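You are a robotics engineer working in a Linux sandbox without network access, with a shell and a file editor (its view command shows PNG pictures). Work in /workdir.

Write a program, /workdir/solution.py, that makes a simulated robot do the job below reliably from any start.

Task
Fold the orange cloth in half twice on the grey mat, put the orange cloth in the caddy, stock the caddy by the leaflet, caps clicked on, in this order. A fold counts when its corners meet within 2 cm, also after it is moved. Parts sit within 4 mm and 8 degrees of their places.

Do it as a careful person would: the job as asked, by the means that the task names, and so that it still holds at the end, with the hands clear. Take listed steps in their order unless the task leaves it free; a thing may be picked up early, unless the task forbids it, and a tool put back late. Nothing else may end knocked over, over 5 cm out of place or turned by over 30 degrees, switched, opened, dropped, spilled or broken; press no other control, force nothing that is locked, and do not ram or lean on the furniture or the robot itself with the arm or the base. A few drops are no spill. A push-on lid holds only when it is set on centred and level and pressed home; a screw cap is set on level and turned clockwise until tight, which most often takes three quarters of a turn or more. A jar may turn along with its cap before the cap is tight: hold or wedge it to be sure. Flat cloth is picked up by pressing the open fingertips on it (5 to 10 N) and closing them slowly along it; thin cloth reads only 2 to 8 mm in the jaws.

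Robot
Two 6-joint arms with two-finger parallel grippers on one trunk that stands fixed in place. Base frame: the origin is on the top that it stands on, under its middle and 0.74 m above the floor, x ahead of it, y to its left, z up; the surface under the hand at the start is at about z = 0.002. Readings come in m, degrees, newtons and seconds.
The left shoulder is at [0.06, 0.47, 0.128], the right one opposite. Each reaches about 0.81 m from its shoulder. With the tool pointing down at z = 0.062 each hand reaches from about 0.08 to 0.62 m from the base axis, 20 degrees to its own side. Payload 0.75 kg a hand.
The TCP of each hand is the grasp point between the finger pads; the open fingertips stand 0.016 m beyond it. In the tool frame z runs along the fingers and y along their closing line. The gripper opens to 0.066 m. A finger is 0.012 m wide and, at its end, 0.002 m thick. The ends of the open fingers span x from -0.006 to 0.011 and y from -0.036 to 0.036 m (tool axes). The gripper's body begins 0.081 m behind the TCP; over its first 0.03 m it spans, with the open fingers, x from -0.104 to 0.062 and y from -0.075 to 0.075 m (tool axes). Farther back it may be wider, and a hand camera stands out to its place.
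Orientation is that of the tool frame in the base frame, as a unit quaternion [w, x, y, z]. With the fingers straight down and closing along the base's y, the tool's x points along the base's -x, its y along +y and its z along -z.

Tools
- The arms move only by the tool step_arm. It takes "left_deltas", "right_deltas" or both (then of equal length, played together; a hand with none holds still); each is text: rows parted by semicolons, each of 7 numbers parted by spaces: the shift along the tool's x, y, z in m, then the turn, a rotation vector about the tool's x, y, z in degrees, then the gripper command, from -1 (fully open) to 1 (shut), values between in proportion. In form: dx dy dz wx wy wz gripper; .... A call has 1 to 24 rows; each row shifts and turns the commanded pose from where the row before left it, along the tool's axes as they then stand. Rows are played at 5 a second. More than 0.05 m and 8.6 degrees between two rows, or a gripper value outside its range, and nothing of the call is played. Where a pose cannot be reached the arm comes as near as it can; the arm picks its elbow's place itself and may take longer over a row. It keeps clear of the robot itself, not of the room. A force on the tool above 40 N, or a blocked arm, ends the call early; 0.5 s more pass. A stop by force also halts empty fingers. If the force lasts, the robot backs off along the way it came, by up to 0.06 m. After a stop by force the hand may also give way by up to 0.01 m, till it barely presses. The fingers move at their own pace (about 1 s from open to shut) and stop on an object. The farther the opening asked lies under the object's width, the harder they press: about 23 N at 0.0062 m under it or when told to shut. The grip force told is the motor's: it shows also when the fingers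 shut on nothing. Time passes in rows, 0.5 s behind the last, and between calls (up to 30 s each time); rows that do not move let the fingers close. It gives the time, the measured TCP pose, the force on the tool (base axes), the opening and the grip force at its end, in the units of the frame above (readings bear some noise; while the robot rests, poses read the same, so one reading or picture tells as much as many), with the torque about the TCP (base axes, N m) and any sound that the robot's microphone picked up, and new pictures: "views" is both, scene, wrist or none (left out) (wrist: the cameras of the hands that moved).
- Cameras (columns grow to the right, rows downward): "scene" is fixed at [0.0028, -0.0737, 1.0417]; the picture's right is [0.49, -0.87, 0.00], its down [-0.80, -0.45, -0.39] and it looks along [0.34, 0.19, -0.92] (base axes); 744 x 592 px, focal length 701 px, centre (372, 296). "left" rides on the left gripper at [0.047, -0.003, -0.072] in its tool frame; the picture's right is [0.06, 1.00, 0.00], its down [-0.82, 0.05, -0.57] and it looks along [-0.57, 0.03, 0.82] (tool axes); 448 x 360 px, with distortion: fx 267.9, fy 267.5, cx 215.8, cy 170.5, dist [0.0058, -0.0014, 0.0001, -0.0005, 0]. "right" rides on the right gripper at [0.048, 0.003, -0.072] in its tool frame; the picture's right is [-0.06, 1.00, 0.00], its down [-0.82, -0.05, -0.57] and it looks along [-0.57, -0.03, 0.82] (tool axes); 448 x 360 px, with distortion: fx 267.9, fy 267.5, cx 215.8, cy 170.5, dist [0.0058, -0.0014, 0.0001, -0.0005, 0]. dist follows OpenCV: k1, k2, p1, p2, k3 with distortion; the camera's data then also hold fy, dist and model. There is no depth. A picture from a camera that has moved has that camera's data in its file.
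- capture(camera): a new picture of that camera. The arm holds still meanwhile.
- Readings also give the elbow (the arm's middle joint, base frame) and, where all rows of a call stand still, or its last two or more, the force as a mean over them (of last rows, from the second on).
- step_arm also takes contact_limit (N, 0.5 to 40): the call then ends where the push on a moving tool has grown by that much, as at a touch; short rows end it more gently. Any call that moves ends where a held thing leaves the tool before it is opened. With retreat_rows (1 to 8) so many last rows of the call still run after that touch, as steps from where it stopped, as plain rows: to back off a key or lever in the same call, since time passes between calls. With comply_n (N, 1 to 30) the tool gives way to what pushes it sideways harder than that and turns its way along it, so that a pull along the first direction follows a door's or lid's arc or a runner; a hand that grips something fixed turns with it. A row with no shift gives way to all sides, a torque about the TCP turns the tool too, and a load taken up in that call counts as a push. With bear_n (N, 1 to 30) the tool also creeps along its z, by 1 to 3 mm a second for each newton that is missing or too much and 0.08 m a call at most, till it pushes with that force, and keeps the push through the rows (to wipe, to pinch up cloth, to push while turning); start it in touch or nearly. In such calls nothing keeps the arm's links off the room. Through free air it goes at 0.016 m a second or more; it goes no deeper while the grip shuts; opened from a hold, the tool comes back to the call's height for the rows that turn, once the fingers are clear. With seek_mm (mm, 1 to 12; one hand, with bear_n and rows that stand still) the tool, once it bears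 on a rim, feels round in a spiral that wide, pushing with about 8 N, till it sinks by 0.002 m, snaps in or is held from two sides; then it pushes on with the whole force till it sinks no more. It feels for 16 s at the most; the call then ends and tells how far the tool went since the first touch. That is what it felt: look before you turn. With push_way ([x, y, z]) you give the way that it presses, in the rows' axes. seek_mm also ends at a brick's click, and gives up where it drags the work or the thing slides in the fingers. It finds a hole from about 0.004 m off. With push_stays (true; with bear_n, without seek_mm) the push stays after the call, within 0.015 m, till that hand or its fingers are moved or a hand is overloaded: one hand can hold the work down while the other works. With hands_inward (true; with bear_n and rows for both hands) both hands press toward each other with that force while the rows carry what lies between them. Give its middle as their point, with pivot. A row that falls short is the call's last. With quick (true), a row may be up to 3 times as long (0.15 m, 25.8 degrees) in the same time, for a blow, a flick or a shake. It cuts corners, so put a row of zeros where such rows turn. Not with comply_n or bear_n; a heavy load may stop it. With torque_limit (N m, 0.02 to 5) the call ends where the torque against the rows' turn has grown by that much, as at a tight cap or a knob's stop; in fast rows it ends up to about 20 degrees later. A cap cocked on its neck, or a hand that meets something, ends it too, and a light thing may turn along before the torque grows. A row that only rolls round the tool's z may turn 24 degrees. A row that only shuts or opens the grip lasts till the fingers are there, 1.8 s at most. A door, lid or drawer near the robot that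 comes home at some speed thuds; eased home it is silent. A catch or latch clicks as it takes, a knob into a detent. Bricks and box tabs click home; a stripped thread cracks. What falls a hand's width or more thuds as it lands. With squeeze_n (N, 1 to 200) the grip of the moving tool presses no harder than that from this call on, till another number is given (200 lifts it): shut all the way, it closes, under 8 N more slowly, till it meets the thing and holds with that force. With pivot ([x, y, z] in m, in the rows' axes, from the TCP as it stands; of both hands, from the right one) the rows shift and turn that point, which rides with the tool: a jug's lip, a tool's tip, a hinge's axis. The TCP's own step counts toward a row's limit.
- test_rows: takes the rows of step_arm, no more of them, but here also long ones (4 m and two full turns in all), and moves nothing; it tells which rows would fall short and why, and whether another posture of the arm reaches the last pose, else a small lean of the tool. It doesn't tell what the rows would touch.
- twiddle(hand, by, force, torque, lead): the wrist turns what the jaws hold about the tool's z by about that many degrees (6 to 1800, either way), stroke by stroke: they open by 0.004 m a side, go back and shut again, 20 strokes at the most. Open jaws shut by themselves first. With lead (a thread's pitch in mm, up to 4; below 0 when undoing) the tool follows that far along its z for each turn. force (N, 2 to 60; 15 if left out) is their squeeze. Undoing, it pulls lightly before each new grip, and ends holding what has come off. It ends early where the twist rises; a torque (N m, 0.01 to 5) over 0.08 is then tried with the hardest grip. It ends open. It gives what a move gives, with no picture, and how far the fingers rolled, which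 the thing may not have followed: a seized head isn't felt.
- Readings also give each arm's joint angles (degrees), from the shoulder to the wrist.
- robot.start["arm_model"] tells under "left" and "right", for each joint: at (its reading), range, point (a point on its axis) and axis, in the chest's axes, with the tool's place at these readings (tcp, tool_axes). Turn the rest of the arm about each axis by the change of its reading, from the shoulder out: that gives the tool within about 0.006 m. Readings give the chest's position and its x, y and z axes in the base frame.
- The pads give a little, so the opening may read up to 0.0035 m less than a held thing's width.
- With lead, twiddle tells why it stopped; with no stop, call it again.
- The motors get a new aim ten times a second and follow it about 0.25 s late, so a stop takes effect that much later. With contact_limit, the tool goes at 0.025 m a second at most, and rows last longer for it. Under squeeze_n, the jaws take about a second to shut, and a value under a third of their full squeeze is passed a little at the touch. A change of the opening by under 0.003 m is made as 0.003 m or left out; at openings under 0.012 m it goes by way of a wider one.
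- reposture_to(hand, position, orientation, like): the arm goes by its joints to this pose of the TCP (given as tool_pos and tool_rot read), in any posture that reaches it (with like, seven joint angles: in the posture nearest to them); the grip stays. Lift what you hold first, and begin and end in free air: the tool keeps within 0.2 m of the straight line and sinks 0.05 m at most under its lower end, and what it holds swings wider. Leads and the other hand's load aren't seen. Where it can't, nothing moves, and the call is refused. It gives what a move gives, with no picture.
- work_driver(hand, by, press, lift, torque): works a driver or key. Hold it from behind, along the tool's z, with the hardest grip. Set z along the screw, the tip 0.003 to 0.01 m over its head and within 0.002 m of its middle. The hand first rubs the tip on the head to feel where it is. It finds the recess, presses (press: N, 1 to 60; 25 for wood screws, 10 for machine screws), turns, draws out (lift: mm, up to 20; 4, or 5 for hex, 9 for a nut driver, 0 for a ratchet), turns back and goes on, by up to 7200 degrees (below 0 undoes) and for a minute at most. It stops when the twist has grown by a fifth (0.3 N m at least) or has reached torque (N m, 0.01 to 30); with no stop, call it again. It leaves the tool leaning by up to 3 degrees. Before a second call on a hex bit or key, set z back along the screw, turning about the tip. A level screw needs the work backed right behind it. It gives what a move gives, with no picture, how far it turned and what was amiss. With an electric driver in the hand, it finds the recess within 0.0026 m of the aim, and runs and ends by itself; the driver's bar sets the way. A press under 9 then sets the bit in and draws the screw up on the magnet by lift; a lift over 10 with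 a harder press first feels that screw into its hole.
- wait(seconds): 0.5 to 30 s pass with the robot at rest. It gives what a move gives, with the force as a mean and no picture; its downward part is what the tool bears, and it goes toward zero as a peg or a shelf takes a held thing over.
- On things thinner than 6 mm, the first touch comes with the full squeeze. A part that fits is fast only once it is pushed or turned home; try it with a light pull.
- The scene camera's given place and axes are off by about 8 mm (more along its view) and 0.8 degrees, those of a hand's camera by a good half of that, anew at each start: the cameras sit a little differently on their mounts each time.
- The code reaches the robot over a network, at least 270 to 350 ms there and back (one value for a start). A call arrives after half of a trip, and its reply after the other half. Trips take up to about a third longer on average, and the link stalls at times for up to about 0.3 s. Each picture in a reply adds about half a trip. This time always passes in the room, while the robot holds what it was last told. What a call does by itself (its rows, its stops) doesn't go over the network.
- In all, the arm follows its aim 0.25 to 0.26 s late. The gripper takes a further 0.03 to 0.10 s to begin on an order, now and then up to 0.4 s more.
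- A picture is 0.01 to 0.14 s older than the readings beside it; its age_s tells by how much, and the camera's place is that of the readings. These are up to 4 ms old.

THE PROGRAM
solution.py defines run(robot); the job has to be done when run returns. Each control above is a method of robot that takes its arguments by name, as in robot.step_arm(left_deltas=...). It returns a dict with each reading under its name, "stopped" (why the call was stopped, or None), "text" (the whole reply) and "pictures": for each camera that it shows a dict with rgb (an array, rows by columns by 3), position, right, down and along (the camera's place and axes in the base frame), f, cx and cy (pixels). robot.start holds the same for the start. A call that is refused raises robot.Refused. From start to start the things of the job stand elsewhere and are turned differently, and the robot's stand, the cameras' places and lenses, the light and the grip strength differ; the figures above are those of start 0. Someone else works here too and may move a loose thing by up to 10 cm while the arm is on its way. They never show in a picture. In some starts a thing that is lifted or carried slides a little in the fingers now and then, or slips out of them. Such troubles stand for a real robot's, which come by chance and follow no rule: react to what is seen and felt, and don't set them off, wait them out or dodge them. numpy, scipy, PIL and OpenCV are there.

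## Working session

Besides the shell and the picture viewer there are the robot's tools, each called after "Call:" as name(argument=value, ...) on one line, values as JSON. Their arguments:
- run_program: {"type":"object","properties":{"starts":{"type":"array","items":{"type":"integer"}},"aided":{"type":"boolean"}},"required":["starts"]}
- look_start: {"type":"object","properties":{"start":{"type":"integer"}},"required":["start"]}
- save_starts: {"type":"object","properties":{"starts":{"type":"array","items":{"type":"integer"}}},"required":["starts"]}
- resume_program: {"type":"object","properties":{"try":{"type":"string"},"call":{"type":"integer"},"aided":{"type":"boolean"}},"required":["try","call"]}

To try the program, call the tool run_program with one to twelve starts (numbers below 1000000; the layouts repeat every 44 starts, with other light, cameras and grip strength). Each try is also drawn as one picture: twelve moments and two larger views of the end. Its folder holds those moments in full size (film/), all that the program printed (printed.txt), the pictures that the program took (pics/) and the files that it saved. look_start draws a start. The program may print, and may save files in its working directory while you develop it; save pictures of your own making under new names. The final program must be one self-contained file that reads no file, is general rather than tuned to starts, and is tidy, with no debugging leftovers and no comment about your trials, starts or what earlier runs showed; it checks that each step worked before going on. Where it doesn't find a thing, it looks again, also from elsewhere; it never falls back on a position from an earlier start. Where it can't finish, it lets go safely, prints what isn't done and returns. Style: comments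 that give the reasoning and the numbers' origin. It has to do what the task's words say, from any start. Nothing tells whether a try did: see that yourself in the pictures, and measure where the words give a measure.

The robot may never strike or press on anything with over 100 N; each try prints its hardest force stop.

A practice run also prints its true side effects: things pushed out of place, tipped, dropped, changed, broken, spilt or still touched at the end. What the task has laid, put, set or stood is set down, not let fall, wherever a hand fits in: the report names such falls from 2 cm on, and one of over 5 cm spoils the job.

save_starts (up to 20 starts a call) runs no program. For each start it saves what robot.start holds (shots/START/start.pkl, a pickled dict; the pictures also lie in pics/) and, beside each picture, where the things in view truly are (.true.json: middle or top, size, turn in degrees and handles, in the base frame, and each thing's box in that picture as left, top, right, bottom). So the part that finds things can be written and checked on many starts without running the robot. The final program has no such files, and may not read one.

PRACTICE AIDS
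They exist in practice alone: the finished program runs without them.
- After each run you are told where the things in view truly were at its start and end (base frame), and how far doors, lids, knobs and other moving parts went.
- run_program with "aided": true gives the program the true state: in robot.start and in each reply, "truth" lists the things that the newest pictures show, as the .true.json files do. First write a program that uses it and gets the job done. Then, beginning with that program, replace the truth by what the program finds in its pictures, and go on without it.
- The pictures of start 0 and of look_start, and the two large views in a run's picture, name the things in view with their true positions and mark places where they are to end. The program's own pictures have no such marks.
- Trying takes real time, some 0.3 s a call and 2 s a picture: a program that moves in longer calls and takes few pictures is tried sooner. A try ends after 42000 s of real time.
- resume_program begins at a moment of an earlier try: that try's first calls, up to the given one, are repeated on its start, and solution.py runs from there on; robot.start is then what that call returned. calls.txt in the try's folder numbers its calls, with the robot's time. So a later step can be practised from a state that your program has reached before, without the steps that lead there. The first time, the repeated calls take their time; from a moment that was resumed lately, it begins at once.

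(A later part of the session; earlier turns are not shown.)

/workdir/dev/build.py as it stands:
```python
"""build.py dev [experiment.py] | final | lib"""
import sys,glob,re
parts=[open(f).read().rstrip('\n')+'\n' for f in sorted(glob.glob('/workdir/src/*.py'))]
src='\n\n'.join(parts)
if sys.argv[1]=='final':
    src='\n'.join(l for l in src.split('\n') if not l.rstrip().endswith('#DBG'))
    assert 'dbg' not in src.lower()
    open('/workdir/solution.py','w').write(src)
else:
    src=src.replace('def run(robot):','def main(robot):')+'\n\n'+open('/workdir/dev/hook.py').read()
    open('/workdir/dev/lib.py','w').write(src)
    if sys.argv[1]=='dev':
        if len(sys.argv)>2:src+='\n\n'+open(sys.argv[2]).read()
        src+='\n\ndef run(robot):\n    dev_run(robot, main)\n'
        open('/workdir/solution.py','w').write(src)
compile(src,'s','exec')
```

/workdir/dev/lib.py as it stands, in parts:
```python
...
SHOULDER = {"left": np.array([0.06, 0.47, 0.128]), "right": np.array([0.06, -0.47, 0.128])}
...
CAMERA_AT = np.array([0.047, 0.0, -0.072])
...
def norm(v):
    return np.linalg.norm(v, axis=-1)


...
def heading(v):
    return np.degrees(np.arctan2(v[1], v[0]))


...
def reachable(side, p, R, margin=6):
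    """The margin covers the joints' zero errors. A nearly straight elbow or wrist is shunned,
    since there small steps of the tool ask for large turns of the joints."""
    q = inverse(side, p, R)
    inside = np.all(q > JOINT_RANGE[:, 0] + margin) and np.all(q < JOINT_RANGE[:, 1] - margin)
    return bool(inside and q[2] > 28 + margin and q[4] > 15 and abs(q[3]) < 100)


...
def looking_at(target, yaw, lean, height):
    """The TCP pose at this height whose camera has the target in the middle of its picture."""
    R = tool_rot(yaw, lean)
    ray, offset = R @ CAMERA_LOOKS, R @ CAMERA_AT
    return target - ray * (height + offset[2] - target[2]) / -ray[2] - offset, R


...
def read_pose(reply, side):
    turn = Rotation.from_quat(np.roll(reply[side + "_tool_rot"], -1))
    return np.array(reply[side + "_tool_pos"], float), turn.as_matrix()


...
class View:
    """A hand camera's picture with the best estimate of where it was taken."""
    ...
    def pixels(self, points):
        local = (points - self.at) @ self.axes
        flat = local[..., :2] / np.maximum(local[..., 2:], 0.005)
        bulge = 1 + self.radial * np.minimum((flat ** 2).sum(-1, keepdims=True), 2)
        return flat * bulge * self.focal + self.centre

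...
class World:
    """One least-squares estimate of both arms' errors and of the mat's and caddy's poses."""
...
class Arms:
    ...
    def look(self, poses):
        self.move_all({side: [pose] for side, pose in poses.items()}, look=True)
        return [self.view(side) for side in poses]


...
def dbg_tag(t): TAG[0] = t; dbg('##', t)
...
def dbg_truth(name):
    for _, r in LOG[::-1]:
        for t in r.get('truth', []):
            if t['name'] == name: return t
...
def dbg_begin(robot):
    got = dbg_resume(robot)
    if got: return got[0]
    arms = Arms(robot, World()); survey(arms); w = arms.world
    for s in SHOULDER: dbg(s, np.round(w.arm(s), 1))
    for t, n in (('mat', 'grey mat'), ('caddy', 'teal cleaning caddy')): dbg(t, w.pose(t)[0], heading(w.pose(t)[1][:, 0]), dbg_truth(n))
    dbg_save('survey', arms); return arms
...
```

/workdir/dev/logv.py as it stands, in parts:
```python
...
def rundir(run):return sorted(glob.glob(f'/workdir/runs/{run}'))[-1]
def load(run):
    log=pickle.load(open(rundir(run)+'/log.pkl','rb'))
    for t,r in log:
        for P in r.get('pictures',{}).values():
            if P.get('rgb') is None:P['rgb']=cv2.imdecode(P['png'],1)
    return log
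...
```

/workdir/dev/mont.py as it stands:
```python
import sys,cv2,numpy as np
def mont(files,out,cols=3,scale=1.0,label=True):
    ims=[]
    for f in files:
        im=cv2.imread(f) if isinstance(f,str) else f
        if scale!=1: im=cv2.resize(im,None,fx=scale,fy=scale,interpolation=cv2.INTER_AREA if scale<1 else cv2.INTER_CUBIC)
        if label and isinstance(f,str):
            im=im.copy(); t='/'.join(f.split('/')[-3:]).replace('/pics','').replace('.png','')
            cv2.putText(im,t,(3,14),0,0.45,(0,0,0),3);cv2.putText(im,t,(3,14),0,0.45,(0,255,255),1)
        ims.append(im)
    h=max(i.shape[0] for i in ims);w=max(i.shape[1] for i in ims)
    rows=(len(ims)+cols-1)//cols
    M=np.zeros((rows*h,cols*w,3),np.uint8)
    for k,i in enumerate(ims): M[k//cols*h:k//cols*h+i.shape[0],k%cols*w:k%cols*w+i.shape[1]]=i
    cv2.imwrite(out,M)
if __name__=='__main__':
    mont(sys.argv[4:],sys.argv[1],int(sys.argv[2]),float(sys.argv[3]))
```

```bash
cd /workdir; cut -c1-170 runs/011_start0/dbg.txt | tail -32; python dev/logv.py 011_start0 1-200 6 0.6
```

```text
 58  249 r n3 [ 0.4403 -0.0865  0.0073] e [ 0.2 -0.1  0.3  0.  -0.3 -0. ] F [0.0, 0.5, 1.8] op 0.0299 0.0  
 59  251 r n4 [ 0.4406 -0.0866  0.0035] e [ 0.2 -0.1 -3.8  0.2 -0.2  0.1] F [0.9, 1.2, 13.7] op 0.0299 0.2 {'bear_n': 5, 'push_way': [0.0006, 0.0045, 1.0]} 
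 60  257 r n1 [ 0.4421 -0.0883  0.0037] e [ 1.6 -1.7  0.2 -0.1  0.2 -0. ] F [0.3, 0.6, 6.2] op 0.0014 1.1 {'bear_n': 5, 'push_way': [0.0006, 0.0045, 1.0]} 
 61  258 r n1 [ 0.4421 -0.0883  0.0037] e [0. 0. 0. 0. 0. 0.] F [0.7, -0.5, 5.0] op 0.0014 0.9 {'squeeze_n': 200} 
 62  260 r n4 [ 0.4382 -0.0858  0.0168] e [-1.7  0.7 -8.2 -0.1  0.1 -0.1] F [3.7, 2.2, 0.4] op 0.0 18.4  ['stopped in row 3 (right hand): the held thing left the tool; th
 63  261 r n1 [ 0.4379 -0.0881  0.0036] e [-2.  -1.4 -5.4 -0.7  0.6 -0. ] F [-0.4, 0.9, 11.5] op 0.0 17.7  
 64  263 r n1 [ 0.4325 -0.0832  0.0038] e [-5.4  4.9  0.2  0.1  0.1  0.6] F [1.2, 2.5, 4.4] op 0.0391 0.0  
 65  265 r n3 [ 0.4457 -0.0946  0.032 ] e [ 5.8 -7.9 -8.  -0.5  0.2 -0.3] F [0.4, 1.5, -3.3] op 0.0401 0.0  
## edge 0.03 0
 66  267 r n6 [ 0.4444 -0.1502  0.0206] e [ 1.3  0.8  2.6  0.1 -0.4 -0.2] F [1.4, 1.3, 2.8] op 0.0299 0.1  
 67  268 r n3 [ 0.442  -0.1506  0.007 ] e [-0.9  0.3  0.   0.1  0.3 -0.1] F [0.7, 0.6, 1.4] op 0.0299 0.1  
 68  270 r n4 [ 0.4425 -0.1504  0.0036] e [ 0.5  0.2 -3.4  0.1 -0.1 -0.2] F [-1.3, -0.8, 15.2] op 0.0292 0.1 {'bear_n': 5, 'push_way': [0.0021, -0.0046, 1.0]} 
 69  276 r n1 [ 0.4446 -0.1517  0.0037] e [ 2.  -1.3  0.1 -0.1 -0.2 -0. ] F [-2.6, -3.2, 7.6] op 0.0024 6.3 {'bear_n': 5, 'push_way': [0.0021, -0.0046, 1.0]} 
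 70  277 r n1 [ 0.4446 -0.1517  0.0037] e [0. 0. 0. 0. 0. 0.] F [-1.4, -2.8, 7.2] op 0.0024 6.1 {'squeeze_n': 200} 
 71  278 r n4 [ 0.4392 -0.1507  0.0192] e [-3.7  0.3 -5.8 -0.1  0.3  0.3] F [0.1, 0.2, -3.0] op 0.0024 6.9  
 72  280 r n2 [ 0.4418 -0.1498  0.0119] e [-1.2  1.2  2.9 -0.   0.1  0.1] F [-2.7, -1.3, 4.2] op 0.0024 6.0  
 73  282 r n1 [ 0.4415 -0.1493  0.0119] e [-0.3  0.5 -0.   0.  -0.  -0. ] F [-1.0, -0.9, -0.8] op 0.0405 0.0  
 74  283 r n2 [ 0.4456 -0.1536  0.0365] e [ 2.6 -2.5 -3.5 -0.3  0.2  0. ] F [0.8, 1.1, -3.0] op 0.0405 0.1  
## edge 0.04 0.012
 75  285 r n7 [ 0.4259 -0.2137  0.0206] e [-0.1  1.7  2.6  0.5 -0.3 -0.2] F [1.0, 1.0, 1.8] op 0.0405 0.0  
 76  286 r n3 [ 0.4266 -0.2152  0.0073] e [ 0.6  0.3  0.3 -0.1 -0.   0.2] F [0.5, 0.4, 2.6] op 0.0405 0.1  
 77  289 r n4 [ 0.4303 -0.2152  0.0037] e [ 3.6 -0.1 -3.6  0.4 -0.6 -0.2] F [0.8, 0.7, 11.0] op 0.0394 0.1 {'bear_n': 5, 'push_way': [-0.0016, 0.0005, 1.0]} 
 78  294 r n1 [ 0.4299 -0.2152  0.0035] e [-0.4  0.  -0.2 -0.1 -0.1  0.3] F [3.9, 1.9, 7.6] op 0.0034 1.8 {'bear_n': 5, 'push_way': [-0.0016, 0.0005, 1.0]} 
 79  295 r n1 [ 0.4299 -0.2152  0.0035] e [0. 0. 0. 0. 0. 0.] F [3.4, 1.9, 7.8] op 0.0034 2.4 {'squeeze_n': 200} 
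 80  297 r n4 [ 0.4213 -0.2158  0.0213] e [-4.5 -0.1 -3.8 -0.6  0.9 -0.4] F [-0.2, 0.3, -2.8] op 0.002 22.8  
 81  298 r n2 [ 0.4274 -0.2147  0.0116] e [ 1.3  0.7  2.6  0.5 -0.1  0.3] F [0.2, 1.0, 3.9] op 0.002 23.3  
 82  300 r n1 [ 0.4271 -0.2148  0.0102] e [-0.3 -0.1 -1.4 -0.1 -0.1  0. ] F [-1.3, -1.0, 1.6] op 0.0496 0.1  
 83  301 r n2 [ 0.4248 -0.2158  0.0389] e [-1.1 -0.3 -1.1 -0.2  0.2  0.2] F [1.1, 1.9, -3.7] op 0.0496 0.1  
 84  304 l n10 [0.2987 0.3599 0.2509] e [ 1.  -0.9 -3.1 -0.   0.4 -0.1] F [-1.9, 0.1, -0.5] op 0.066 0.0  
 84  304 r n10 [ 0.2958 -0.2629  0.2532] e [ 0.   0.6 -1.6  0.3 -0.2 -0.2] F [0.6, -0.1, -3.3] op 0.066 0.1  
## end
cloth [[0.48, -0.025, 0.003], [0.422, -0.266, 0.004], [0.287, -0.255, 0.008], [0.273, -0.014, 0.009]] 0.67 0.036 sides [0.207 0.248 0.136 0.241] {}
23
```

View /workdir/dev/v/a.png

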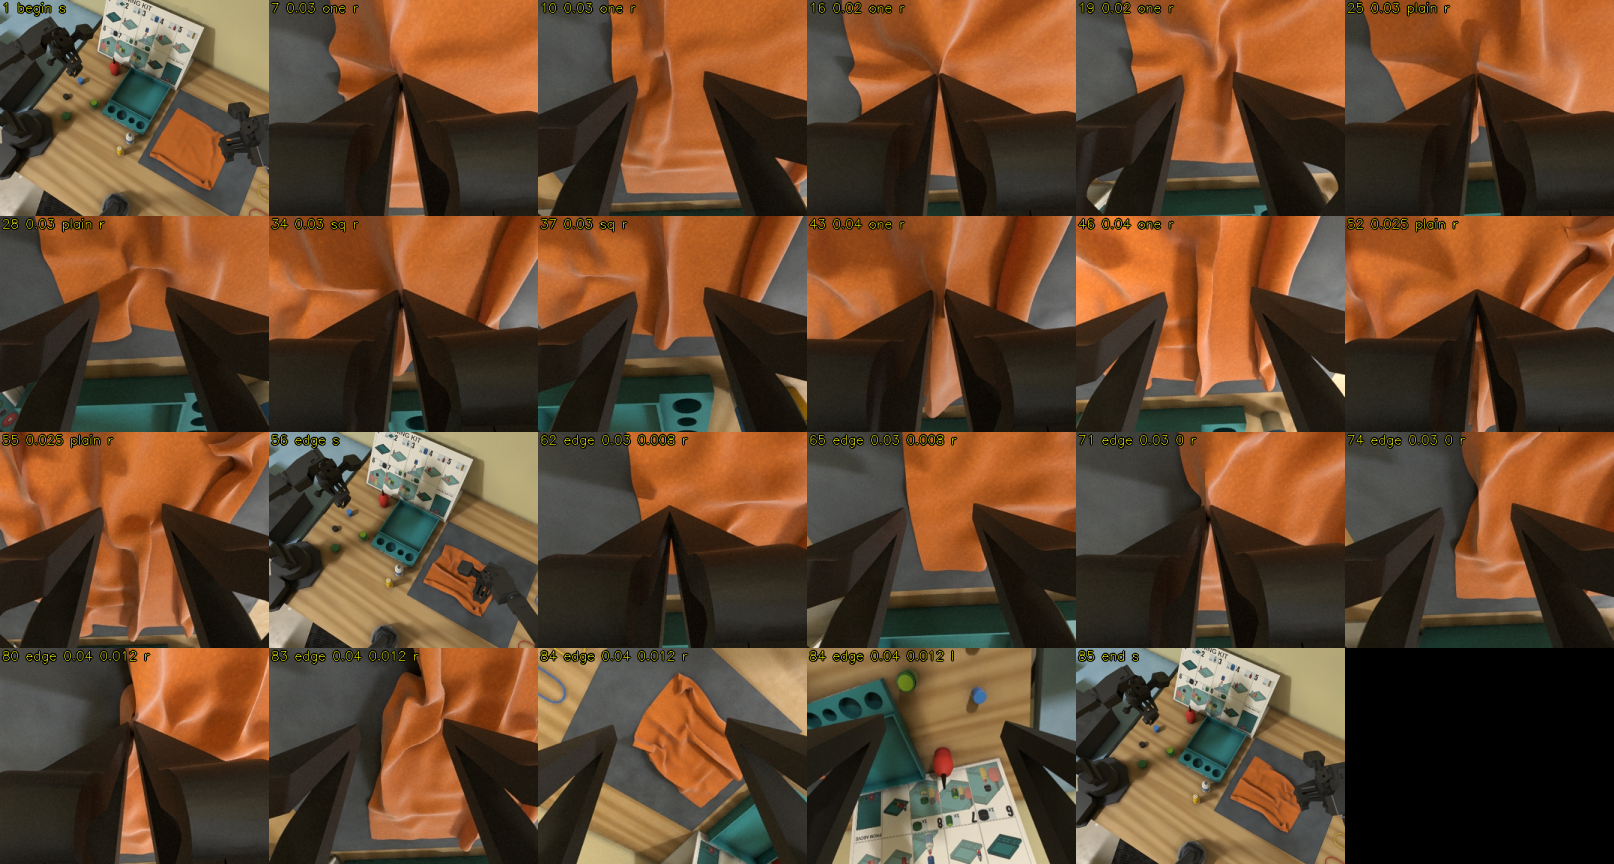

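```bash
cd /workdir; cat > dev/h1.py <<'E'
import sys;sys.path.insert(0,'/workdir/dev')
from replay import *
import glob
ims=[]
def box(lo,hi):
    c=np.array(list(itertools.product(*zip(lo,hi))));return [(c[i],c[j]) for i in range(8) for j in range(i) if bin(i^j).count('1')==1]
sel=[]
for run in ('009_start0','010_start0','008_start0'):
    for t,r in load(run)[1:]:
        if 'scene' in r.get('pictures',{}):sel.append((r['pictures']['scene'],last))
        if 'left_tool_pos' in r:last=r
        if len(sel)==0 and 'last' not in dir():last=load(run)[0][1]
E
cat > dev/h1.py <<'E'
import sys;sys.path.insert(0,'/workdir/dev')
from replay import *
ims=[]
def box(lo,hi):
    c=np.array(list(itertools.product(*zip(lo,hi))));return [(c[i],c[j]) for i in range(8) for j in range(i) if bin(i^j).count('1')==1]
sel=[]
for run in ('009_start0','010_start0'):
    L=load(run);last=L[0][1]
    for t,r in L[1:]:
        if 'left_tool_pos' in r:last=r
        if 'scene' in r.get('pictures',{}):sel.append((r['pictures']['scene'],last))
for k in (1,5,7,9,12,16):
    r=pickle.load(open(f'shots/{k}/start.pkl','rb'));sel.append((r['pictures']['scene'],r))
for P,r in sel:
    for s in SHOULDER:
        p,R=read_pose(r,s);A=np.array([P['right'],P['down'],P['along']]).T
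        px=lambda X:(lambda l:l[:2]/l[2]*P['f']+[P['cx'],P['cy']])((p+R@X-P['position'])@A)
        c=px(np.array([0,0,-.1]));S=2
        if not(40<c[0]<704 and 40<c[1]<552):continue
        M=np.array([[S,0,200-S*c[0]],[0,S,200-S*c[1]]]);im=cv2.warpAffine(np.ascontiguousarray(P['rgb'][...,::-1]),M,(400,400),flags=cv2.INTER_CUBIC)
        im=(255*(im/255.)**.5).astype(np.uint8)
        for a,b in box((-.104,-.075,-.111),(.062,.075,-.081))+[(np.array([0,0,.016]),np.array([0,0,-.2]))]:
            cv2.line(im,*[tuple(((px(x)-c)*S+200).astype(int).tolist()) for x in(a,b)],(0,255,0),1)
        cv2.circle(im,tuple(((px(CAMERA_AT)-c)*S+200).astype(int).tolist()),4,(0,0,255),-1)
        ims.append(im)
print(len(ims));mont([ims[i] for i in np.linspace(0,len(ims)-1,12).astype(int)],'dev/v/a.png',4)
E
python dev/h1.py
```

```text
32
```

View /workdir/dev/v/a.png

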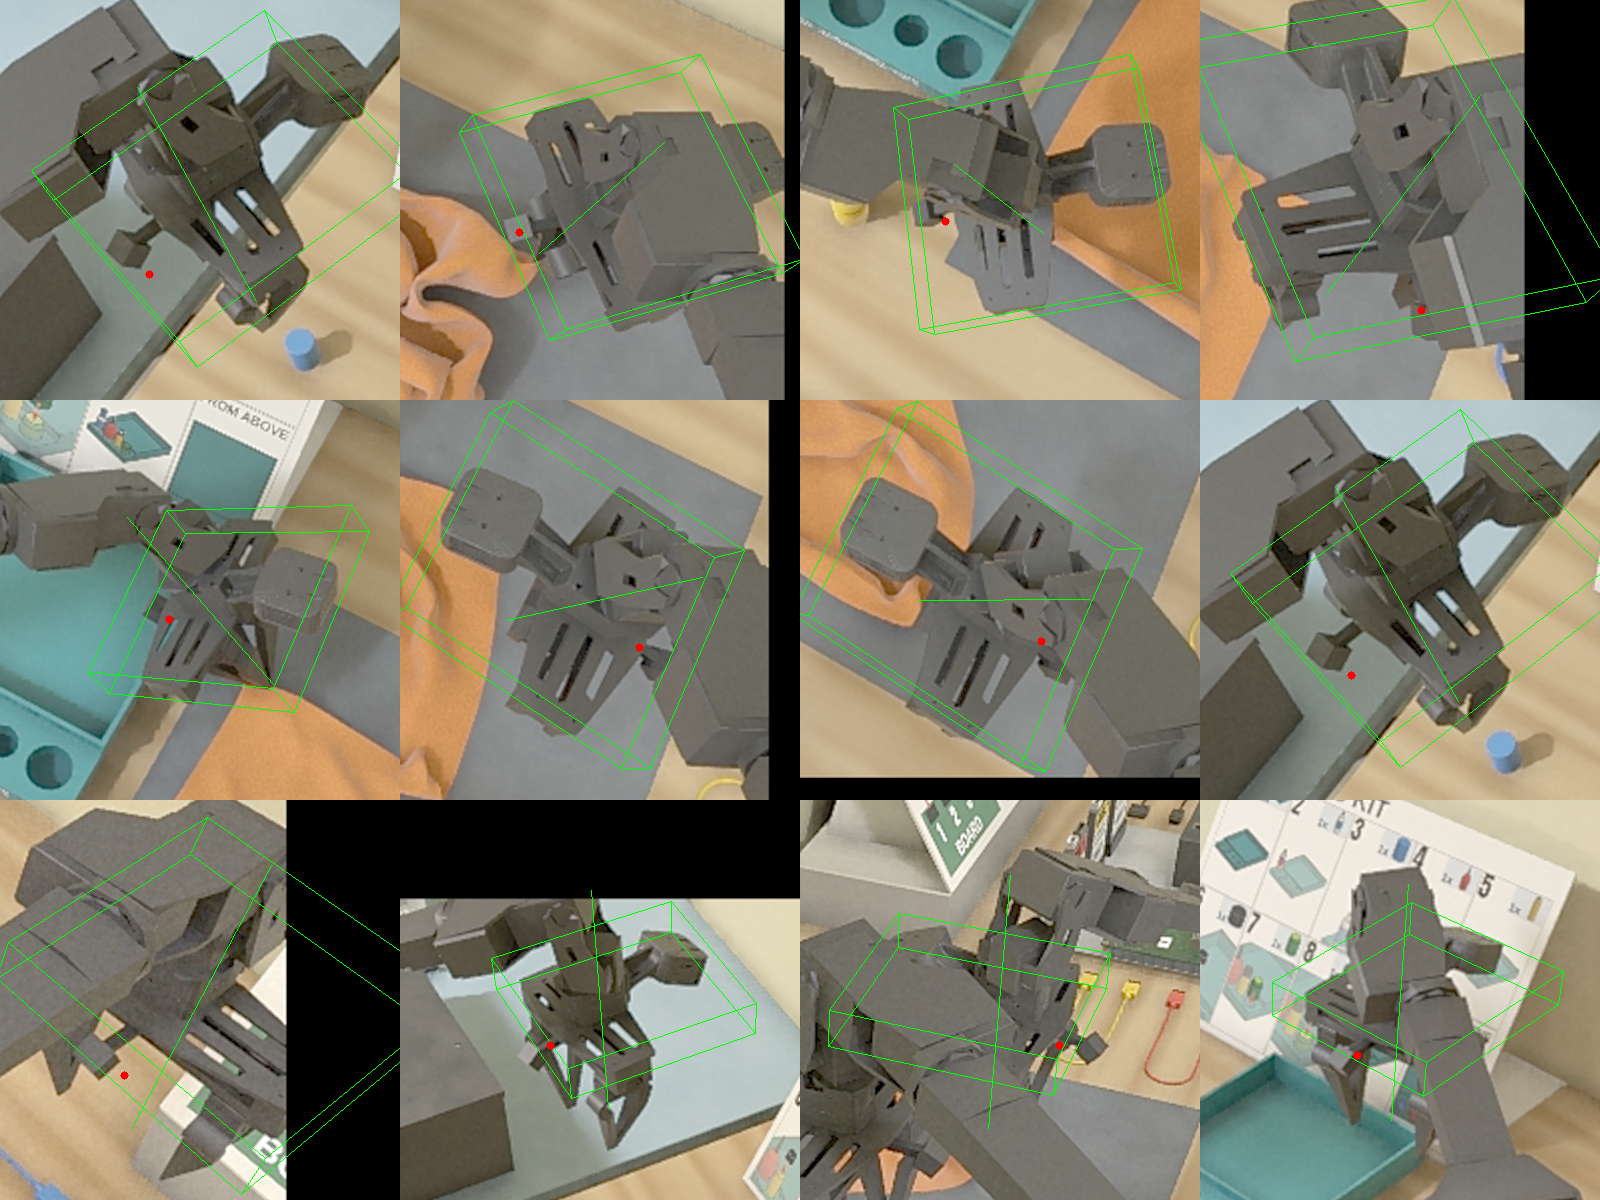

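```bash
cd /workdir; cat > dev/x6.py <<'E'
exec(open('/workdir/dev/cl.py').read())
NAMES=['white spray bottle','red air blower','yellow swab tube','green putty pot','blue bottle cap','black tube cap','green pot lid']
def main(robot):
    arms=dbg_begin(robot);w=arms.world
    for n in NAMES:
        t=dbg_truth(n)
        if not t:continue
        c=np.array(t['centre']);out=heading(c-SHOULDER['left'])
        for turn in (0,30,-30,60,-60,90,-90):
            pose=looking_at(c,out+turn,-10,.17)
            if reachable('left',*pose) and pose[0][0]<.44 and norm(pose[0][:2]-SHOULDER['left'][:2])>.17 and norm(pose[0][:2])>.2:
                dbg_tag('close '+n);arms.look({'left':pose});break
E
python dev/build.py dev dev/x6.py
```

```text
(no output)
```

Call:
run_program(starts=[2,3,4,5,6,7,8,9,10,11], aided=true)

```text
start 2: the program ran to its end; ended at 110 s after 32 calls; force stops 0; side effects: none; picture: runs/012_start2/film.png
truly, at the start (base frame, m): orange cloth middle [0.379, -0.15, 0.021], its own corners [[0.29, -0.101, 0.022], [0.33, -0.17, 0.003], [0.401, -0.257, 0.003], [0.48, -0.06, 0.021]], 28% lying open; grey mat top [0.375, -0.145, 0.002], turned -90.0 degrees; caddy top [0.424, 0.152, 0.005], turned -180.0 degrees; white spray bottle middle [0.282, 0.415, 0.048], turned -4.0 degrees; red air blower middle [0.268, 0.318, 0.059], turned -8.0 degrees; yellow swab tube middle [0.219, 0.145, 0.039], turned -26.0 degrees; green putty pot middle [0.115, 0.179, 0.022], turned -58.0 degrees; blue bottle cap middle [0.449, 0.357, 0.015], turned -175.0 degrees; black tube cap middle [0.487, 0.46, 0.009], turned 41.0 degrees; green pot lid middle [0.197, 0.28, 0.008], turned 8.0 degrees; teal cleaning caddy middle [0.424, 0.183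, 0.018], turned -180.0 degrees; leaflet middle [0.643, 0.285, 0.133], turned -90.0 degrees
truly, at the end (base frame, m): orange cloth middle [0.379, -0.15, 0.021], its own corners [[0.29, -0.101, 0.022], [0.33, -0.17, 0.003], [0.401, -0.257, 0.003], [0.48, -0.06, 0.021]], 28% lying open; grey mat top [0.375, -0.145, 0.002], turned -90.0 degrees; caddy top [0.424, 0.152, 0.005], turned -180.0 degrees; white spray bottle middle [0.282, 0.415, 0.048], turned -4.0 degrees; red air blower middle [0.268, 0.318, 0.059], turned -8.0 degrees; yellow swab tube middle [0.219, 0.145, 0.039], turned -26.0 degrees; green putty pot middle [0.115, 0.179, 0.022], turned -58.0 degrees; blue bottle cap middle [0.449, 0.357, 0.015], turned -175.0 degrees; black tube cap middle [0.487, 0.46, 0.009], turned 41.0 degrees; green pot lid middle [0.197, 0.28, 0.008], turned 8.0 degrees; yellow data lead middle [0.33, -0.453, 0.002]; red data lead middle [0.233, -0.453, 0.002]; yellow data plug middle [0.306, -0.545, 0.004], turned 90.0 degrees; yellow data plug middle [0.354, -0.545, 0.004], turned 90.0 degrees; blue data lead middle [0.427, -0.453, 0.002]; blue data plug middle [0.403, -0.545, 0.004], turned 90.0 degrees

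start 3: the program ran to its end; ended at 112 s after 32 calls; force stops 0; side effects: none; picture: runs/012_start3/film.png
truly, at the start (base frame, m): orange cloth middle [0.403, -0.126, 0.019], its own corners [[0.294, -0.099, 0.003], [0.356, -0.157, 0.003], [0.468, -0.224, 0.005], [0.468, -0.012, 0.004]], 37% lying open; grey mat top [0.375, -0.145, 0.002], turned -90.0 degrees; caddy top [0.446, 0.2, 0.004], turned -90.0 degrees; white spray bottle middle [0.4, 0.433, 0.048], turned 146.0 degrees; red air blower middle [0.142, 0.165, 0.059], turned -32.0 degrees; yellow swab tube middle [0.227, 0.153, 0.039], turned -153.0 degrees; green putty pot middle [0.025, 0.302, 0.022], turned -145.0 degrees; blue bottle cap middle [0.314, 0.337, 0.015], turned 52.0 degrees; black tube cap middle [0.206, 0.402, 0.009], turned -45.0 degrees; green pot lid middle [0.246, 0.295, 0.008], turned -62.0 degrees; teal cleaning caddy middle [0.415, 0.2, 0.017], turned -90.0 degrees; leaflet middle [0.644, 0.285, 0.133], turned -90.0 degrees
truly, at the end (base frame, m): orange cloth middle [0.403, -0.126, 0.019], its own corners [[0.294, -0.099, 0.003], [0.356, -0.157, 0.003], [0.468, -0.224, 0.005], [0.468, -0.012, 0.004]], 37% lying open; grey mat top [0.375, -0.145, 0.002], turned -90.0 degrees; caddy top [0.446, 0.2, 0.004], turned -90.0 degrees; white spray bottle middle [0.4, 0.433, 0.048], turned 146.0 degrees; red air blower middle [0.142, 0.165, 0.059], turned -32.0 degrees; yellow swab tube middle [0.227, 0.153, 0.039], turned -153.0 degrees; green putty pot middle [0.025, 0.302, 0.022], turned -145.0 degrees; blue bottle cap middle [0.314, 0.337, 0.015], turned 52.0 degrees; black tube cap middle [0.206, 0.402, 0.009], turned -45.0 degrees; green pot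 lid middle [0.246, 0.295, 0.008], turned -62.0 degrees; red data lead middle [0.233, -0.453, 0.002]; yellow data lead middle [0.33, -0.453, 0.002]; red data plug middle [0.257, -0.545, 0.004], turned 90.0 degrees; yellow data plug middle [0.306, -0.545, 0.004], turned 90.0 degrees; yellow data plug middle [0.354, -0.545, 0.004], turned 90.0 degrees; teal cleaning caddy middle [0.415, 0.2, 0.017], turned -90.0 degrees

start 4: the program ran to its end; ended at 107 s after 31 calls; force stops 0; side effects: none; picture: runs/012_start4/film.png
truly, at the start (base frame, m): orange cloth middle [0.421, -0.167, 0.018], its own corners [[0.313, -0.2, 0.003], [0.39, -0.211, 0.003], [0.505, -0.234, 0.003], [0.436, -0.023, 0.004]], 40% lying open; grey mat top [0.375, -0.145, 0.002], turned -90.0 degrees; caddy top [0.446, 0.2, 0.004], turned -90.0 degrees; white spray bottle middle [0.431, 0.341, 0.048], turned -5.0 degrees; red air blower middle [0.281, 0.462, 0.059], turned -89.0 degrees; yellow swab tube middle [0.182, 0.332, 0.039], turned 141.0 degrees; green putty pot middle [0.23, 0.213, 0.022], turned 122.0 degrees; blue bottle cap middle [0.486, 0.443, 0.015], turned 138.0 degrees; black tube cap middle [0.367, 0.422, 0.009], turned -102.0 degrees; green pot lid middle [0.192, 0.132, 0.008], turned 8.0 degrees; teal cleaning caddy middle [0.415, 0.2, 0.017], turned -90.0 degrees; leaflet middle [0.644, 0.285, 0.133], turned -90.0 degrees
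truly, at the end (base frame, m): orange cloth middle [0.421, -0.167, 0.018], its own corners [[0.313, -0.2, 0.003], [0.39, -0.211, 0.003], [0.505, -0.234, 0.003], [0.436, -0.023, 0.004]], 40% lying open; caddy top [0.446, 0.2, 0.004], turned -90.0 degrees; white spray bottle middle [0.431, 0.341, 0.048], turned -5.0 degrees; red air blower middle [0.281, 0.462, 0.059], turned -89.0 degrees; yellow swab tube middle [0.182, 0.332, 0.039], turned 141.0 degrees; green putty pot middle [0.23, 0.213, 0.022], turned 122.0 degrees; blue bottle cap middle [0.486, 0.443, 0.015], turned 138.0 degrees; green pot lid middle [0.192, 0.132, 0.008], turned 8.0 degrees; red data lead middle [0.233, -0.453, 0.002]; yellow data lead middle [0.33, -0.453, 0.002]; teal cleaning caddy middle [0.415, 0.2, 0.017], turned -90.0 degrees; red data plug middle [0.257, -0.545, 0.004], turned 90.0 degrees; yellow data plug middle [0.306, -0.545, 0.004], turned 90.0 degrees; red data plug middle [0.209, -0.545, 0.004], turned 90.0 degrees; yellow data plug middle [0.354, -0.545, 0.004], turned 90.0 degrees; blue data lead middle [0.427, -0.453, 0.002]

start 5: the program ran to its end; ended at 105 s after 31 calls; force stops 0; side effects: none; picture: runs/012_start5/film.png
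truly, at the start (base frame, m): orange cloth middle [0.409, -0.186, 0.019], its own corners [[0.304, -0.223, 0.003], [0.385, -0.245, 0.003], [0.477, -0.261, 0.003], [0.405, -0.045, 0.004]], 36% lying open; grey mat top [0.375, -0.195, 0.002], turned -90.0 degrees; caddy top [0.446, 0.15, 0.004], turned -90.0 degrees; white spray bottle middle [0.244, 0.242, 0.048], turned 36.0 degrees; red air blower middle [0.126, 0.255, 0.059], turned 9.0 degrees; yellow swab tube middle [0.368, 0.372, 0.039], turned 106.0 degrees; green putty pot middle [0.124, -0.021, 0.022], turned -134.0 degrees; blue bottle cap middle [0.388, 0.309, 0.015], turned 91.0 degrees; black tube cap middle [0.239, 0.339, 0.009], turned 135.0 degrees; green pot lid middle [0.335, 0.313, 0.008], turned 176.0 degrees; teal cleaning caddy middle [0.415, 0.15, 0.017], turned -90.0 degrees; leaflet middle [0.644, 0.235, 0.133], turned -90.0 degrees
truly, at the end (base frame, m): orange cloth middle [0.409, -0.186, 0.019], its own corners [[0.304, -0.223, 0.003], [0.385, -0.245, 0.003], [0.477, -0.261, 0.003], [0.405, -0.045, 0.004]], 36% lying open; grey mat top [0.375, -0.195, 0.002], turned -90.0 degrees; caddy top [0.446, 0.15, 0.004], turned -90.0 degrees; white spray bottle middle [0.244, 0.242, 0.048], turned 36.0 degrees; red air blower middle [0.126, 0.255, 0.059], turned 9.0 degrees; yellow swab tube middle [0.368, 0.372, 0.039], turned 106.0 degrees; green putty pot middle [0.124, -0.021, 0.022], turned -134.0 degrees; blue bottle cap middle [0.388, 0.309, 0.015], turned 91.0 degrees; black tube cap middle [0.239, 0.339, 0.009], turned 135.0 degrees; green pot lid middle [0.335, 0.313, 0.008], turned 176.0 degrees; red data lead middle [0.233, -0.503, 0.002]; yellow data lead middle [0.33, -0.503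, 0.002]; teal cleaning caddy middle [0.415, 0.15, 0.017], turned -90.0 degrees; red data plug middle [0.257, -0.595, 0.004], turned 90.0 degrees; yellow data plug middle [0.306, -0.595, 0.004], turned 90.0 degrees; blue data lead middle [0.427, -0.503, 0.002]

start 6: the program ran to its end; ended at 112 s after 31 calls; force stops 0; side effects: none; picture: runs/012_start6/film.png
truly, at the start (base frame, m): orange cloth middle [0.42, -0.181, 0.022], its own corners [[0.317, -0.161, 0.005], [0.371, -0.217, 0.003], [0.516, -0.263, 0.003], [0.473, -0.078, 0.012]], 29% lying open; grey mat top [0.375, -0.145, 0.002], turned -90.0 degrees; caddy top [0.446, 0.2, 0.004], turned -90.0 degrees; white spray bottle middle [0.336, 0.458, 0.048], turned -20.0 degrees; red air blower middle [0.099, 0.003, 0.059], turned 16.0 degrees; yellow swab tube middle [0.244, 0.17, 0.039], turned -6.0 degrees; green putty pot middle [0.26, 0.397, 0.022], turned -80.0 degrees; blue bottle cap middle [0.395, 0.348, 0.015], turned -147.0 degrees; black tube cap middle [0.32, 0.375, 0.009], turned 156.0 degrees; green pot lid middle [0.157, 0.254, 0.008], turned 107.0 degrees; teal cleaning caddy middle [0.415, 0.2, 0.017], turned -90.0 degrees; leaflet middle [0.644, 0.285, 0.133], turned -90.0 degrees
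truly, at the end (base frame, m): orange cloth middle [0.42, -0.181, 0.022], its own corners [[0.317, -0.161, 0.005], [0.371, -0.217, 0.003], [0.516, -0.263, 0.003], [0.473, -0.078, 0.012]], 29% lying open; grey mat top [0.375, -0.145, 0.002], turned -90.0 degrees; caddy top [0.446, 0.2, 0.004], turned -90.0 degrees; white spray bottle middle [0.336, 0.458, 0.048], turned -20.0 degrees; red air blower middle [0.099, 0.003, 0.059], turned 16.0 degrees; yellow swab tube middle [0.244, 0.17, 0.039], turned -6.0 degrees; green putty pot middle [0.26, 0.397, 0.022], turned -80.0 degrees; blue bottle cap middle [0.395, 0.348, 0.015], turned -147.0 degrees; black tube cap middle [0.32, 0.375, 0.009], turned 156.0 degrees; green pot lid middle [0.157, 0.254, 0.008], turned 107.0 degrees; yellow data lead middle [0.33, -0.453, 0.002]; red data lead middle [0.233, -0.453, 0.002]; yellow data plug middle [0.306, -0.545, 0.004], turned 90.0 degrees; red data plug middle [0.257, -0.545, 0.004], turned 90.0 degrees; yellow data plug middle [0.354, -0.545, 0.004], turned 90.0 degrees; red data plug middle [0.209, -0.545, 0.004], turned 90.0 degrees

start 7: the program ran to its end; ended at 107 s after 31 calls; force stops 0; side effects: none; picture: runs/012_start7/film.png
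truly, at the start (base frame, m): orange cloth middle [0.429, -0.137, 0.02], its own corners [[0.321, -0.098, 0.007], [0.382, -0.161, 0.003], [0.505, -0.222, 0.003], [0.495, -0.025, 0.004]], 34% lying open; grey mat top [0.375, -0.195, 0.002], turned -90.0 degrees; caddy top [0.446, 0.15, 0.004], turned -90.0 degrees; white spray bottle middle [0.321, 0.346, 0.048], turned 127.0 degrees; red air blower middle [0.127, 0.036, 0.059], turned -154.0 degrees; yellow swab tube middle [0.129, 0.275, 0.039], turned 77.0 degrees; green putty pot middle [0.221, 0.163, 0.022], turned 175.0 degrees; blue bottle cap middle [0.509, 0.346, 0.015], turned 110.0 degrees; black tube cap middle [0.422, 0.383, 0.009], turned -136.0 degrees; green pot lid middle [0.205, 0.223, 0.008], turned -173.0 degrees; teal cleaning caddy middle [0.415, 0.15, 0.017], turned -90.0 degrees; leaflet middle [0.644, 0.235, 0.133], turned -90.0 degrees
truly, at the end (base frame, m): orange cloth middle [0.429, -0.137, 0.02], its own corners [[0.321, -0.098, 0.007], [0.382, -0.161, 0.003], [0.505, -0.222, 0.003], [0.495, -0.025, 0.004]], 34% lying open; grey mat top [0.375, -0.195, 0.002], turned -90.0 degrees; caddy top [0.446, 0.15, 0.004], turned -90.0 degrees; white spray bottle middle [0.321, 0.346, 0.048], turned 127.0 degrees; red air blower middle [0.127, 0.036, 0.059], turned -154.0 degrees; yellow swab tube middle [0.129, 0.275, 0.039], turned 77.0 degrees; green putty pot middle [0.221, 0.163, 0.022], turned 175.0 degrees; blue bottle cap middle [0.509, 0.346, 0.015], turned 110.0 degrees; black tube cap middle [0.422, 0.383, 0.009], turned -136.0 degrees; green pot lid middle [0.205, 0.223, 0.008], turned -173.0 degrees; yellow data lead middle [0.33, -0.503, 0.002]; red data lead middle [0.233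, -0.503, 0.002]; yellow data plug middle [0.306, -0.595, 0.004], turned 90.0 degrees; blue data lead middle [0.427, -0.503, 0.002]; yellow data plug middle [0.354, -0.595, 0.004], turned 90.0 degrees; teal cleaning caddy middle [0.415, 0.15, 0.017], turned -90.0 degrees

start 8: the program ran to its end; ended at 117 s after 33 calls; force stops 0; side effects: none; picture: runs/012_start8/film.png
truly, at the start (base frame, m): orange cloth middle [0.424, -0.127, 0.02], its own corners [[0.327, -0.078, 0.004], [0.379, -0.151, 0.003], [0.483, -0.235, 0.007], [0.49, -0.015, 0.004]], 37% lying open; grey mat top [0.375, -0.095, 0.002], turned -90.0 degrees; caddy top [0.446, 0.25, 0.004], turned -90.0 degrees; white spray bottle middle [0.117, 0.15, 0.048], turned 85.0 degrees; red air blower middle [0.337, 0.418, 0.059], turned -103.0 degrees; yellow swab tube middle [0.229, 0.344, 0.039], turned -78.0 degrees; green putty pot middle [0.199, 0.255, 0.022], turned 10.0 degrees; blue bottle cap middle [0.462, 0.497, 0.015], turned -143.0 degrees; black tube cap middle [0.47, 0.409, 0.009], turned 55.0 degrees; green pot lid middle [0.038, 0.28, 0.008], turned 52.0 degrees; teal cleaning caddy middle [0.415, 0.25, 0.017], turned -90.0 degrees; leaflet middle [0.644, 0.335, 0.133], turned -90.0 degrees
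truly, at the end (base frame, m): orange cloth middle [0.424, -0.127, 0.02], its own corners [[0.327, -0.078, 0.004], [0.379, -0.151, 0.003], [0.483, -0.235, 0.007], [0.49, -0.015, 0.004]], 37% lying open; caddy top [0.446, 0.25, 0.004], turned -90.0 degrees; white spray bottle middle [0.117, 0.15, 0.048], turned 85.0 degrees; red air blower middle [0.337, 0.418, 0.059], turned -103.0 degrees; yellow swab tube middle [0.229, 0.344, 0.039], turned -78.0 degrees; green putty pot middle [0.199, 0.255, 0.022], turned 10.0 degrees; blue bottle cap middle [0.462, 0.497, 0.015], turned -143.0 degrees; black tube cap middle [0.47, 0.409, 0.009], turned 55.0 degrees; green pot lid middle [0.038, 0.28, 0.008], turned 52.0 degrees; red data plug middle [0.257, -0.495, 0.004], turned 90.0 degrees; yellow data plug middle [0.306, -0.495, 0.004], turned 90.0 degrees; red data lead middle [0.233, -0.403, 0.002]; yellow data lead middle [0.33, -0.403, 0.002]; yellow data plug middle [0.354, -0.495, 0.004], turned 90.0 degrees; blue data plug middle [0.403, -0.495, 0.004], turned 90.0 degrees; blue data lead middle [0.427, -0.403, 0.002]

start 9: the program ran to its end; ended at 111 s after 32 calls; force stops 0; side effects: none; picture: runs/012_start9/film.png
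truly, at the start (base frame, m): orange cloth middle [0.41, -0.216, 0.02], its own corners [[0.303, -0.185, 0.003], [0.367, -0.243, 0.003], [0.485, -0.309, 0.005], [0.464, -0.093, 0.004]], 38% lying open; grey mat top [0.375, -0.145, 0.002], turned -90.0 degrees; caddy top [0.446, 0.2, 0.004], turned -90.0 degrees; white spray bottle middle [0.407, 0.355, 0.048], turned -136.0 degrees; red air blower middle [0.173, 0.272, 0.059], turned 99.0 degrees; yellow swab tube middle [0.353, 0.356, 0.039], turned -154.0 degrees; green putty pot middle [0.201, 0.131, 0.022], turned -79.0 degrees; blue bottle cap middle [0.465, 0.422, 0.015], turned 58.0 degrees; black tube cap middle [0.233, 0.351, 0.009], turned -37.0 degrees; green pot lid middle [0.399, 0.429, 0.008], turned 110.0 degrees; teal cleaning caddy middle [0.415, 0.2, 0.017], turned -90.0 degrees; leaflet middle [0.65, 0.283, 0.133], turned -90.0 degrees
truly, at the end (base frame, m): orange cloth middle [0.41, -0.216, 0.02], its own corners [[0.303, -0.185, 0.003], [0.367, -0.243, 0.003], [0.485, -0.309, 0.005], [0.464, -0.093, 0.004]], 38% lying open; grey mat top [0.375, -0.145, 0.002], turned -90.0 degrees; white spray bottle middle [0.407, 0.355, 0.048], turned -136.0 degrees; red air blower middle [0.173, 0.272, 0.059], turned 99.0 degrees; yellow swab tube middle [0.353, 0.356, 0.039], turned -154.0 degrees; green putty pot middle [0.201, 0.131, 0.022], turned -79.0 degrees; blue bottle cap middle [0.465, 0.422, 0.015], turned 58.0 degrees; black tube cap middle [0.233, 0.351, 0.009], turned -37.0 degrees; green pot lid middle [0.399, 0.429, 0.008], turned 110.0 degrees; red data lead middle [0.233, -0.453, 0.002]; yellow data lead middle [0.33, -0.453, 0.002]; red data plug middle [0.257, -0.545, 0.004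], turned 90.0 degrees; yellow data plug middle [0.306, -0.545, 0.004], turned 90.0 degrees; red data plug middle [0.209, -0.545, 0.004], turned 90.0 degrees; teal cleaning caddy middle [0.415, 0.2, 0.017], turned -90.0 degrees; yellow data plug middle [0.354, -0.545, 0.004], turned 90.0 degrees

start 10: the program ran to its end; ended at 111 s after 32 calls; force stops 0; side effects: none; picture: runs/012_start10/film.png
truly, at the start (base frame, m): orange cloth middle [0.404, -0.106, 0.019], its own corners [[0.293, -0.09, 0.003], [0.357, -0.139, 0.003], [0.496, -0.185, 0.005], [0.439, 0.023, 0.004]], 40% lying open; grey mat top [0.375, -0.145, 0.002], turned -90.0 degrees; caddy top [0.446, 0.2, 0.004], turned -90.0 degrees; white spray bottle middle [0.247, 0.122, 0.048], turned -156.0 degrees; red air blower middle [0.387, 0.364, 0.059], turned 163.0 degrees; yellow swab tube middle [0.295, 0.338, 0.039], turned 134.0 degrees; green putty pot middle [0.183, 0.157, 0.022], turned 73.0 degrees; blue bottle cap middle [0.509, 0.375, 0.015], turned 149.0 degrees; black tube cap middle [0.501, 0.456, 0.009], turned 145.0 degrees; green pot lid middle [0.12, 0.289, 0.008], turned -73.0 degrees; teal cleaning caddy middle [0.415, 0.2, 0.017], turned -90.0 degrees; leaflet middle [0.644, 0.285, 0.133], turned -90.0 degrees
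truly, at the end (base frame, m): orange cloth middle [0.404, -0.106, 0.019], its own corners [[0.293, -0.09, 0.003], [0.357, -0.139, 0.003], [0.496, -0.185, 0.005], [0.439, 0.023, 0.004]], 40% lying open; grey mat top [0.375, -0.145, 0.002], turned -90.0 degrees; caddy top [0.446, 0.2, 0.004], turned -90.0 degrees; white spray bottle middle [0.247, 0.122, 0.048], turned -156.0 degrees; red air blower middle [0.387, 0.364, 0.059], turned 163.0 degrees; yellow swab tube middle [0.295, 0.338, 0.039], turned 134.0 degrees; green putty pot middle [0.183, 0.157, 0.022], turned 73.0 degrees; blue bottle cap middle [0.509, 0.375, 0.015], turned 149.0 degrees; black tube cap middle [0.501, 0.456, 0.009], turned 145.0 degrees; green pot lid middle [0.12, 0.289, 0.008], turned -73.0 degrees; red data lead middle [0.233, -0.453, 0.002]; yellow data lead middle [0.33, -0.453, 0.002]; red data plug middle [0.257, -0.545, 0.004], turned 90.0 degrees; yellow data plug middle [0.306, -0.545, 0.004], turned 90.0 degrees; yellow data plug middle [0.354, -0.545, 0.004], turned 90.0 degrees; blue data lead middle [0.427, -0.453, 0.002]

start 11: the program ran to its end; ended at 120 s after 33 calls; force stops 0; side effects: none; picture: runs/012_start11/film.png
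truly, at the start (base frame, m): orange cloth middle [0.409, -0.131, 0.02], its own corners [[0.308, -0.095, 0.003], [0.364, -0.154, 0.003], [0.497, -0.215, 0.004], [0.466, -0.018, 0.004]], 35% lying open; grey mat top [0.375, -0.145, 0.002], turned -90.0 degrees; caddy top [0.446, 0.2, 0.004], turned -90.0 degrees; white spray bottle middle [0.214, 0.332, 0.048], turned -147.0 degrees; red air blower middle [0.145, 0.156, 0.059], turned -89.0 degrees; yellow swab tube middle [0.223, 0.4, 0.039], turned -37.0 degrees; green putty pot middle [0.228, 0.173, 0.022], turned 97.0 degrees; blue bottle cap middle [0.42, 0.369, 0.015], turned -100.0 degrees; black tube cap middle [0.226, 0.266, 0.009], turned -104.0 degrees; green pot lid middle [0.218, 0.099, 0.008], turned 111.0 degrees; teal cleaning caddy middle [0.415, 0.2, 0.017], turned -90.0 degrees; leaflet middle [0.644, 0.285, 0.133], turned -90.0 degrees
truly, at the end (base frame, m): orange cloth middle [0.409, -0.131, 0.02], its own corners [[0.308, -0.095, 0.003], [0.364, -0.154, 0.003], [0.497, -0.215, 0.004], [0.466, -0.018, 0.004]], 35% lying open; grey mat top [0.375, -0.145, 0.002], turned -90.0 degrees; caddy top [0.446, 0.2, 0.004], turned -90.0 degrees; white spray bottle middle [0.214, 0.332, 0.048], turned -147.0 degrees; red air blower middle [0.145, 0.156, 0.059], turned -89.0 degrees; yellow swab tube middle [0.223, 0.4, 0.039], turned -37.0 degrees; green putty pot middle [0.228, 0.173, 0.022], turned 97.0 degrees; blue bottle cap middle [0.42, 0.369, 0.015], turned -100.0 degrees; black tube cap middle [0.226, 0.266, 0.009], turned -104.0 degrees; green pot lid middle [0.218, 0.099, 0.008], turned 111.0 degrees; teal cleaning caddy middle [0.415, 0.2, 0.017], turned -90.0 degrees; yellow data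 lead middle [0.33, -0.453, 0.002]; red data lead middle [0.233, -0.453, 0.002]; yellow data plug middle [0.306, -0.545, 0.004], turned 90.0 degrees; yellow data plug middle [0.354, -0.545, 0.004], turned 90.0 degrees; blue data lead middle [0.427, -0.453, 0.002]
```

```bash
cd /workdir; for k in 2 3 4 5 6 7 8 9 10 11; do grep -h -E "^(saved|mat|caddy)" runs/012_start$k/dbg.txt | cut -c1-62 | tr '\n' ' '; echo; done
cat > dev/p1.py <<'E'
import sys;sys.path.insert(0,'/workdir/dev')
from replay import *
import json,os
NAMES=['white spray bottle','red air blower','yellow swab tube','green putty pot','blue bottle cap','black tube cap','green pot lid']
def truth(k):return {t['name']:t for t in json.load(open(f'/workdir/shots/{k}/pics/000_scene.true.json'))['things']}
def data(run):
    log=load(run);import glob
    f=glob.glob(rundir(run)+'/state_survey_*.pkl')[0];k,wd,a,e=pickle.load(open(f,'rb'));w=World();vars(w).update(wd)
    T={}
    for t,r in log:
        for x in r.get('truth',[]):T.setdefault(x['name'],x)
    views=[];close={}
    for i,(t,r) in enumerate(log[1:]):
        for s in SHOULDER:
            if s in r.get('pictures',{}):
                v=View(r,s,w)
                if t.startswith('close'):close[t[6:]]=v
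                else:views.append(v)
    return w,T,views,close
if __name__=='__main__':
    ims=[]
    for k in map(int,sys.argv[1:]):
        w,T,views,close=data(f'012_start{k}')
        for n in NAMES:
            if n not in close:ims.append(np.zeros((300,220,3),np.uint8));continue
            v=close[n];c=v.pixels(np.array(T[n]['centre']));S=1.6 if n in NAMES[:3] else 3
            M=np.array([[S,0,110-S*c[0]],[0,S,150-S*c[1]]]);im=cv2.warpAffine(np.ascontiguousarray(v.rgb[...,::-1]),M,(220,300),flags=cv2.INTER_CUBIC);ims.append(im)
    mont(ims,'dev/v/a.png',7)
E
python dev/p1.py 2 5 8 11
```

```text
mat [ 0.3705 -0.1471 -0.    ] 89.62983937426996 {'name': 'grey caddy [0.4217 0.1821 0.0021] 179.8939710609019 {'name': 'teal  saved survey 25 88.6 
mat [ 0.3782 -0.1487 -0.    ] 89.31184560090276 {'name': 'grey caddy [0.4217 0.1976 0.001 ] -90.59884512915544 {'name': 'teal saved survey 25 87.2 
mat [ 0.388  -0.1422 -0.    ] 90.45696787499931 {'name': 'grey caddy [0.4248 0.2049 0.0011] -89.46269620774322 {'name': 'teal saved survey 24 83.9 
mat [ 0.3769 -0.2004 -0.    ] 89.4495352471859 {'name': 'grey  caddy [0.4197 0.1464 0.0014] -90.44363620356903 {'name': 'teal saved survey 25 87.4 
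mat [ 0.3716 -0.1495 -0.    ] 89.69224626407124 {'name': 'grey caddy [0.4128 0.197  0.0012] -90.19072942342538 {'name': 'teal saved survey 25 91.2 
mat [ 0.3765 -0.2012 -0.    ] 89.32248920027052 {'name': 'grey caddy [0.42   0.1453 0.0012] -90.57854211976631 {'name': 'teal saved survey 25 88.8 
mat [ 0.3758 -0.0941 -0.    ] 90.23923344858501 {'name': 'grey caddy [0.4138 0.2529 0.0011] -89.64146156984896 {'name': 'teal saved survey 26 91.4 
mat [ 0.3753 -0.148  -0.    ] 90.2091237393826 {'name': 'grey  caddy [0.4135 0.1988 0.0011] -89.69299265373989 {'name': 'teal saved survey 25 88.8 
mat [ 0.378  -0.1452 -0.    ] 89.75564692437464 {'name': 'grey caddy [0.4187 0.2012 0.0013] -90.13380365678287 {'name': 'teal saved survey 25 88.3 
mat [ 0.3712 -0.1478 -0.    ] 89.85249025901273 {'name': 'grey caddy [0.4114 0.1991 0.0015] -90.08675982558574 {'name': 'teal saved survey 25 90.2 Traceback (most recent call last):
  File "/workdir/dev/p1.py", line 23, in <module>
    w,T,views,close=data(f'012_start{k}')
                    ~~~~^^^^^^^^^^^^^^^^^
  File "/workdir/dev/p1.py", line 8, in data
    f=glob.glob(rundir(run)+'/state_survey_*.pkl')[0];k,wd,a,e=pickle.load(open(f,'rb'));w=World();vars(w).update(wd)
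                ^^^^^^
NameError: name 'rundir' is not defined
```

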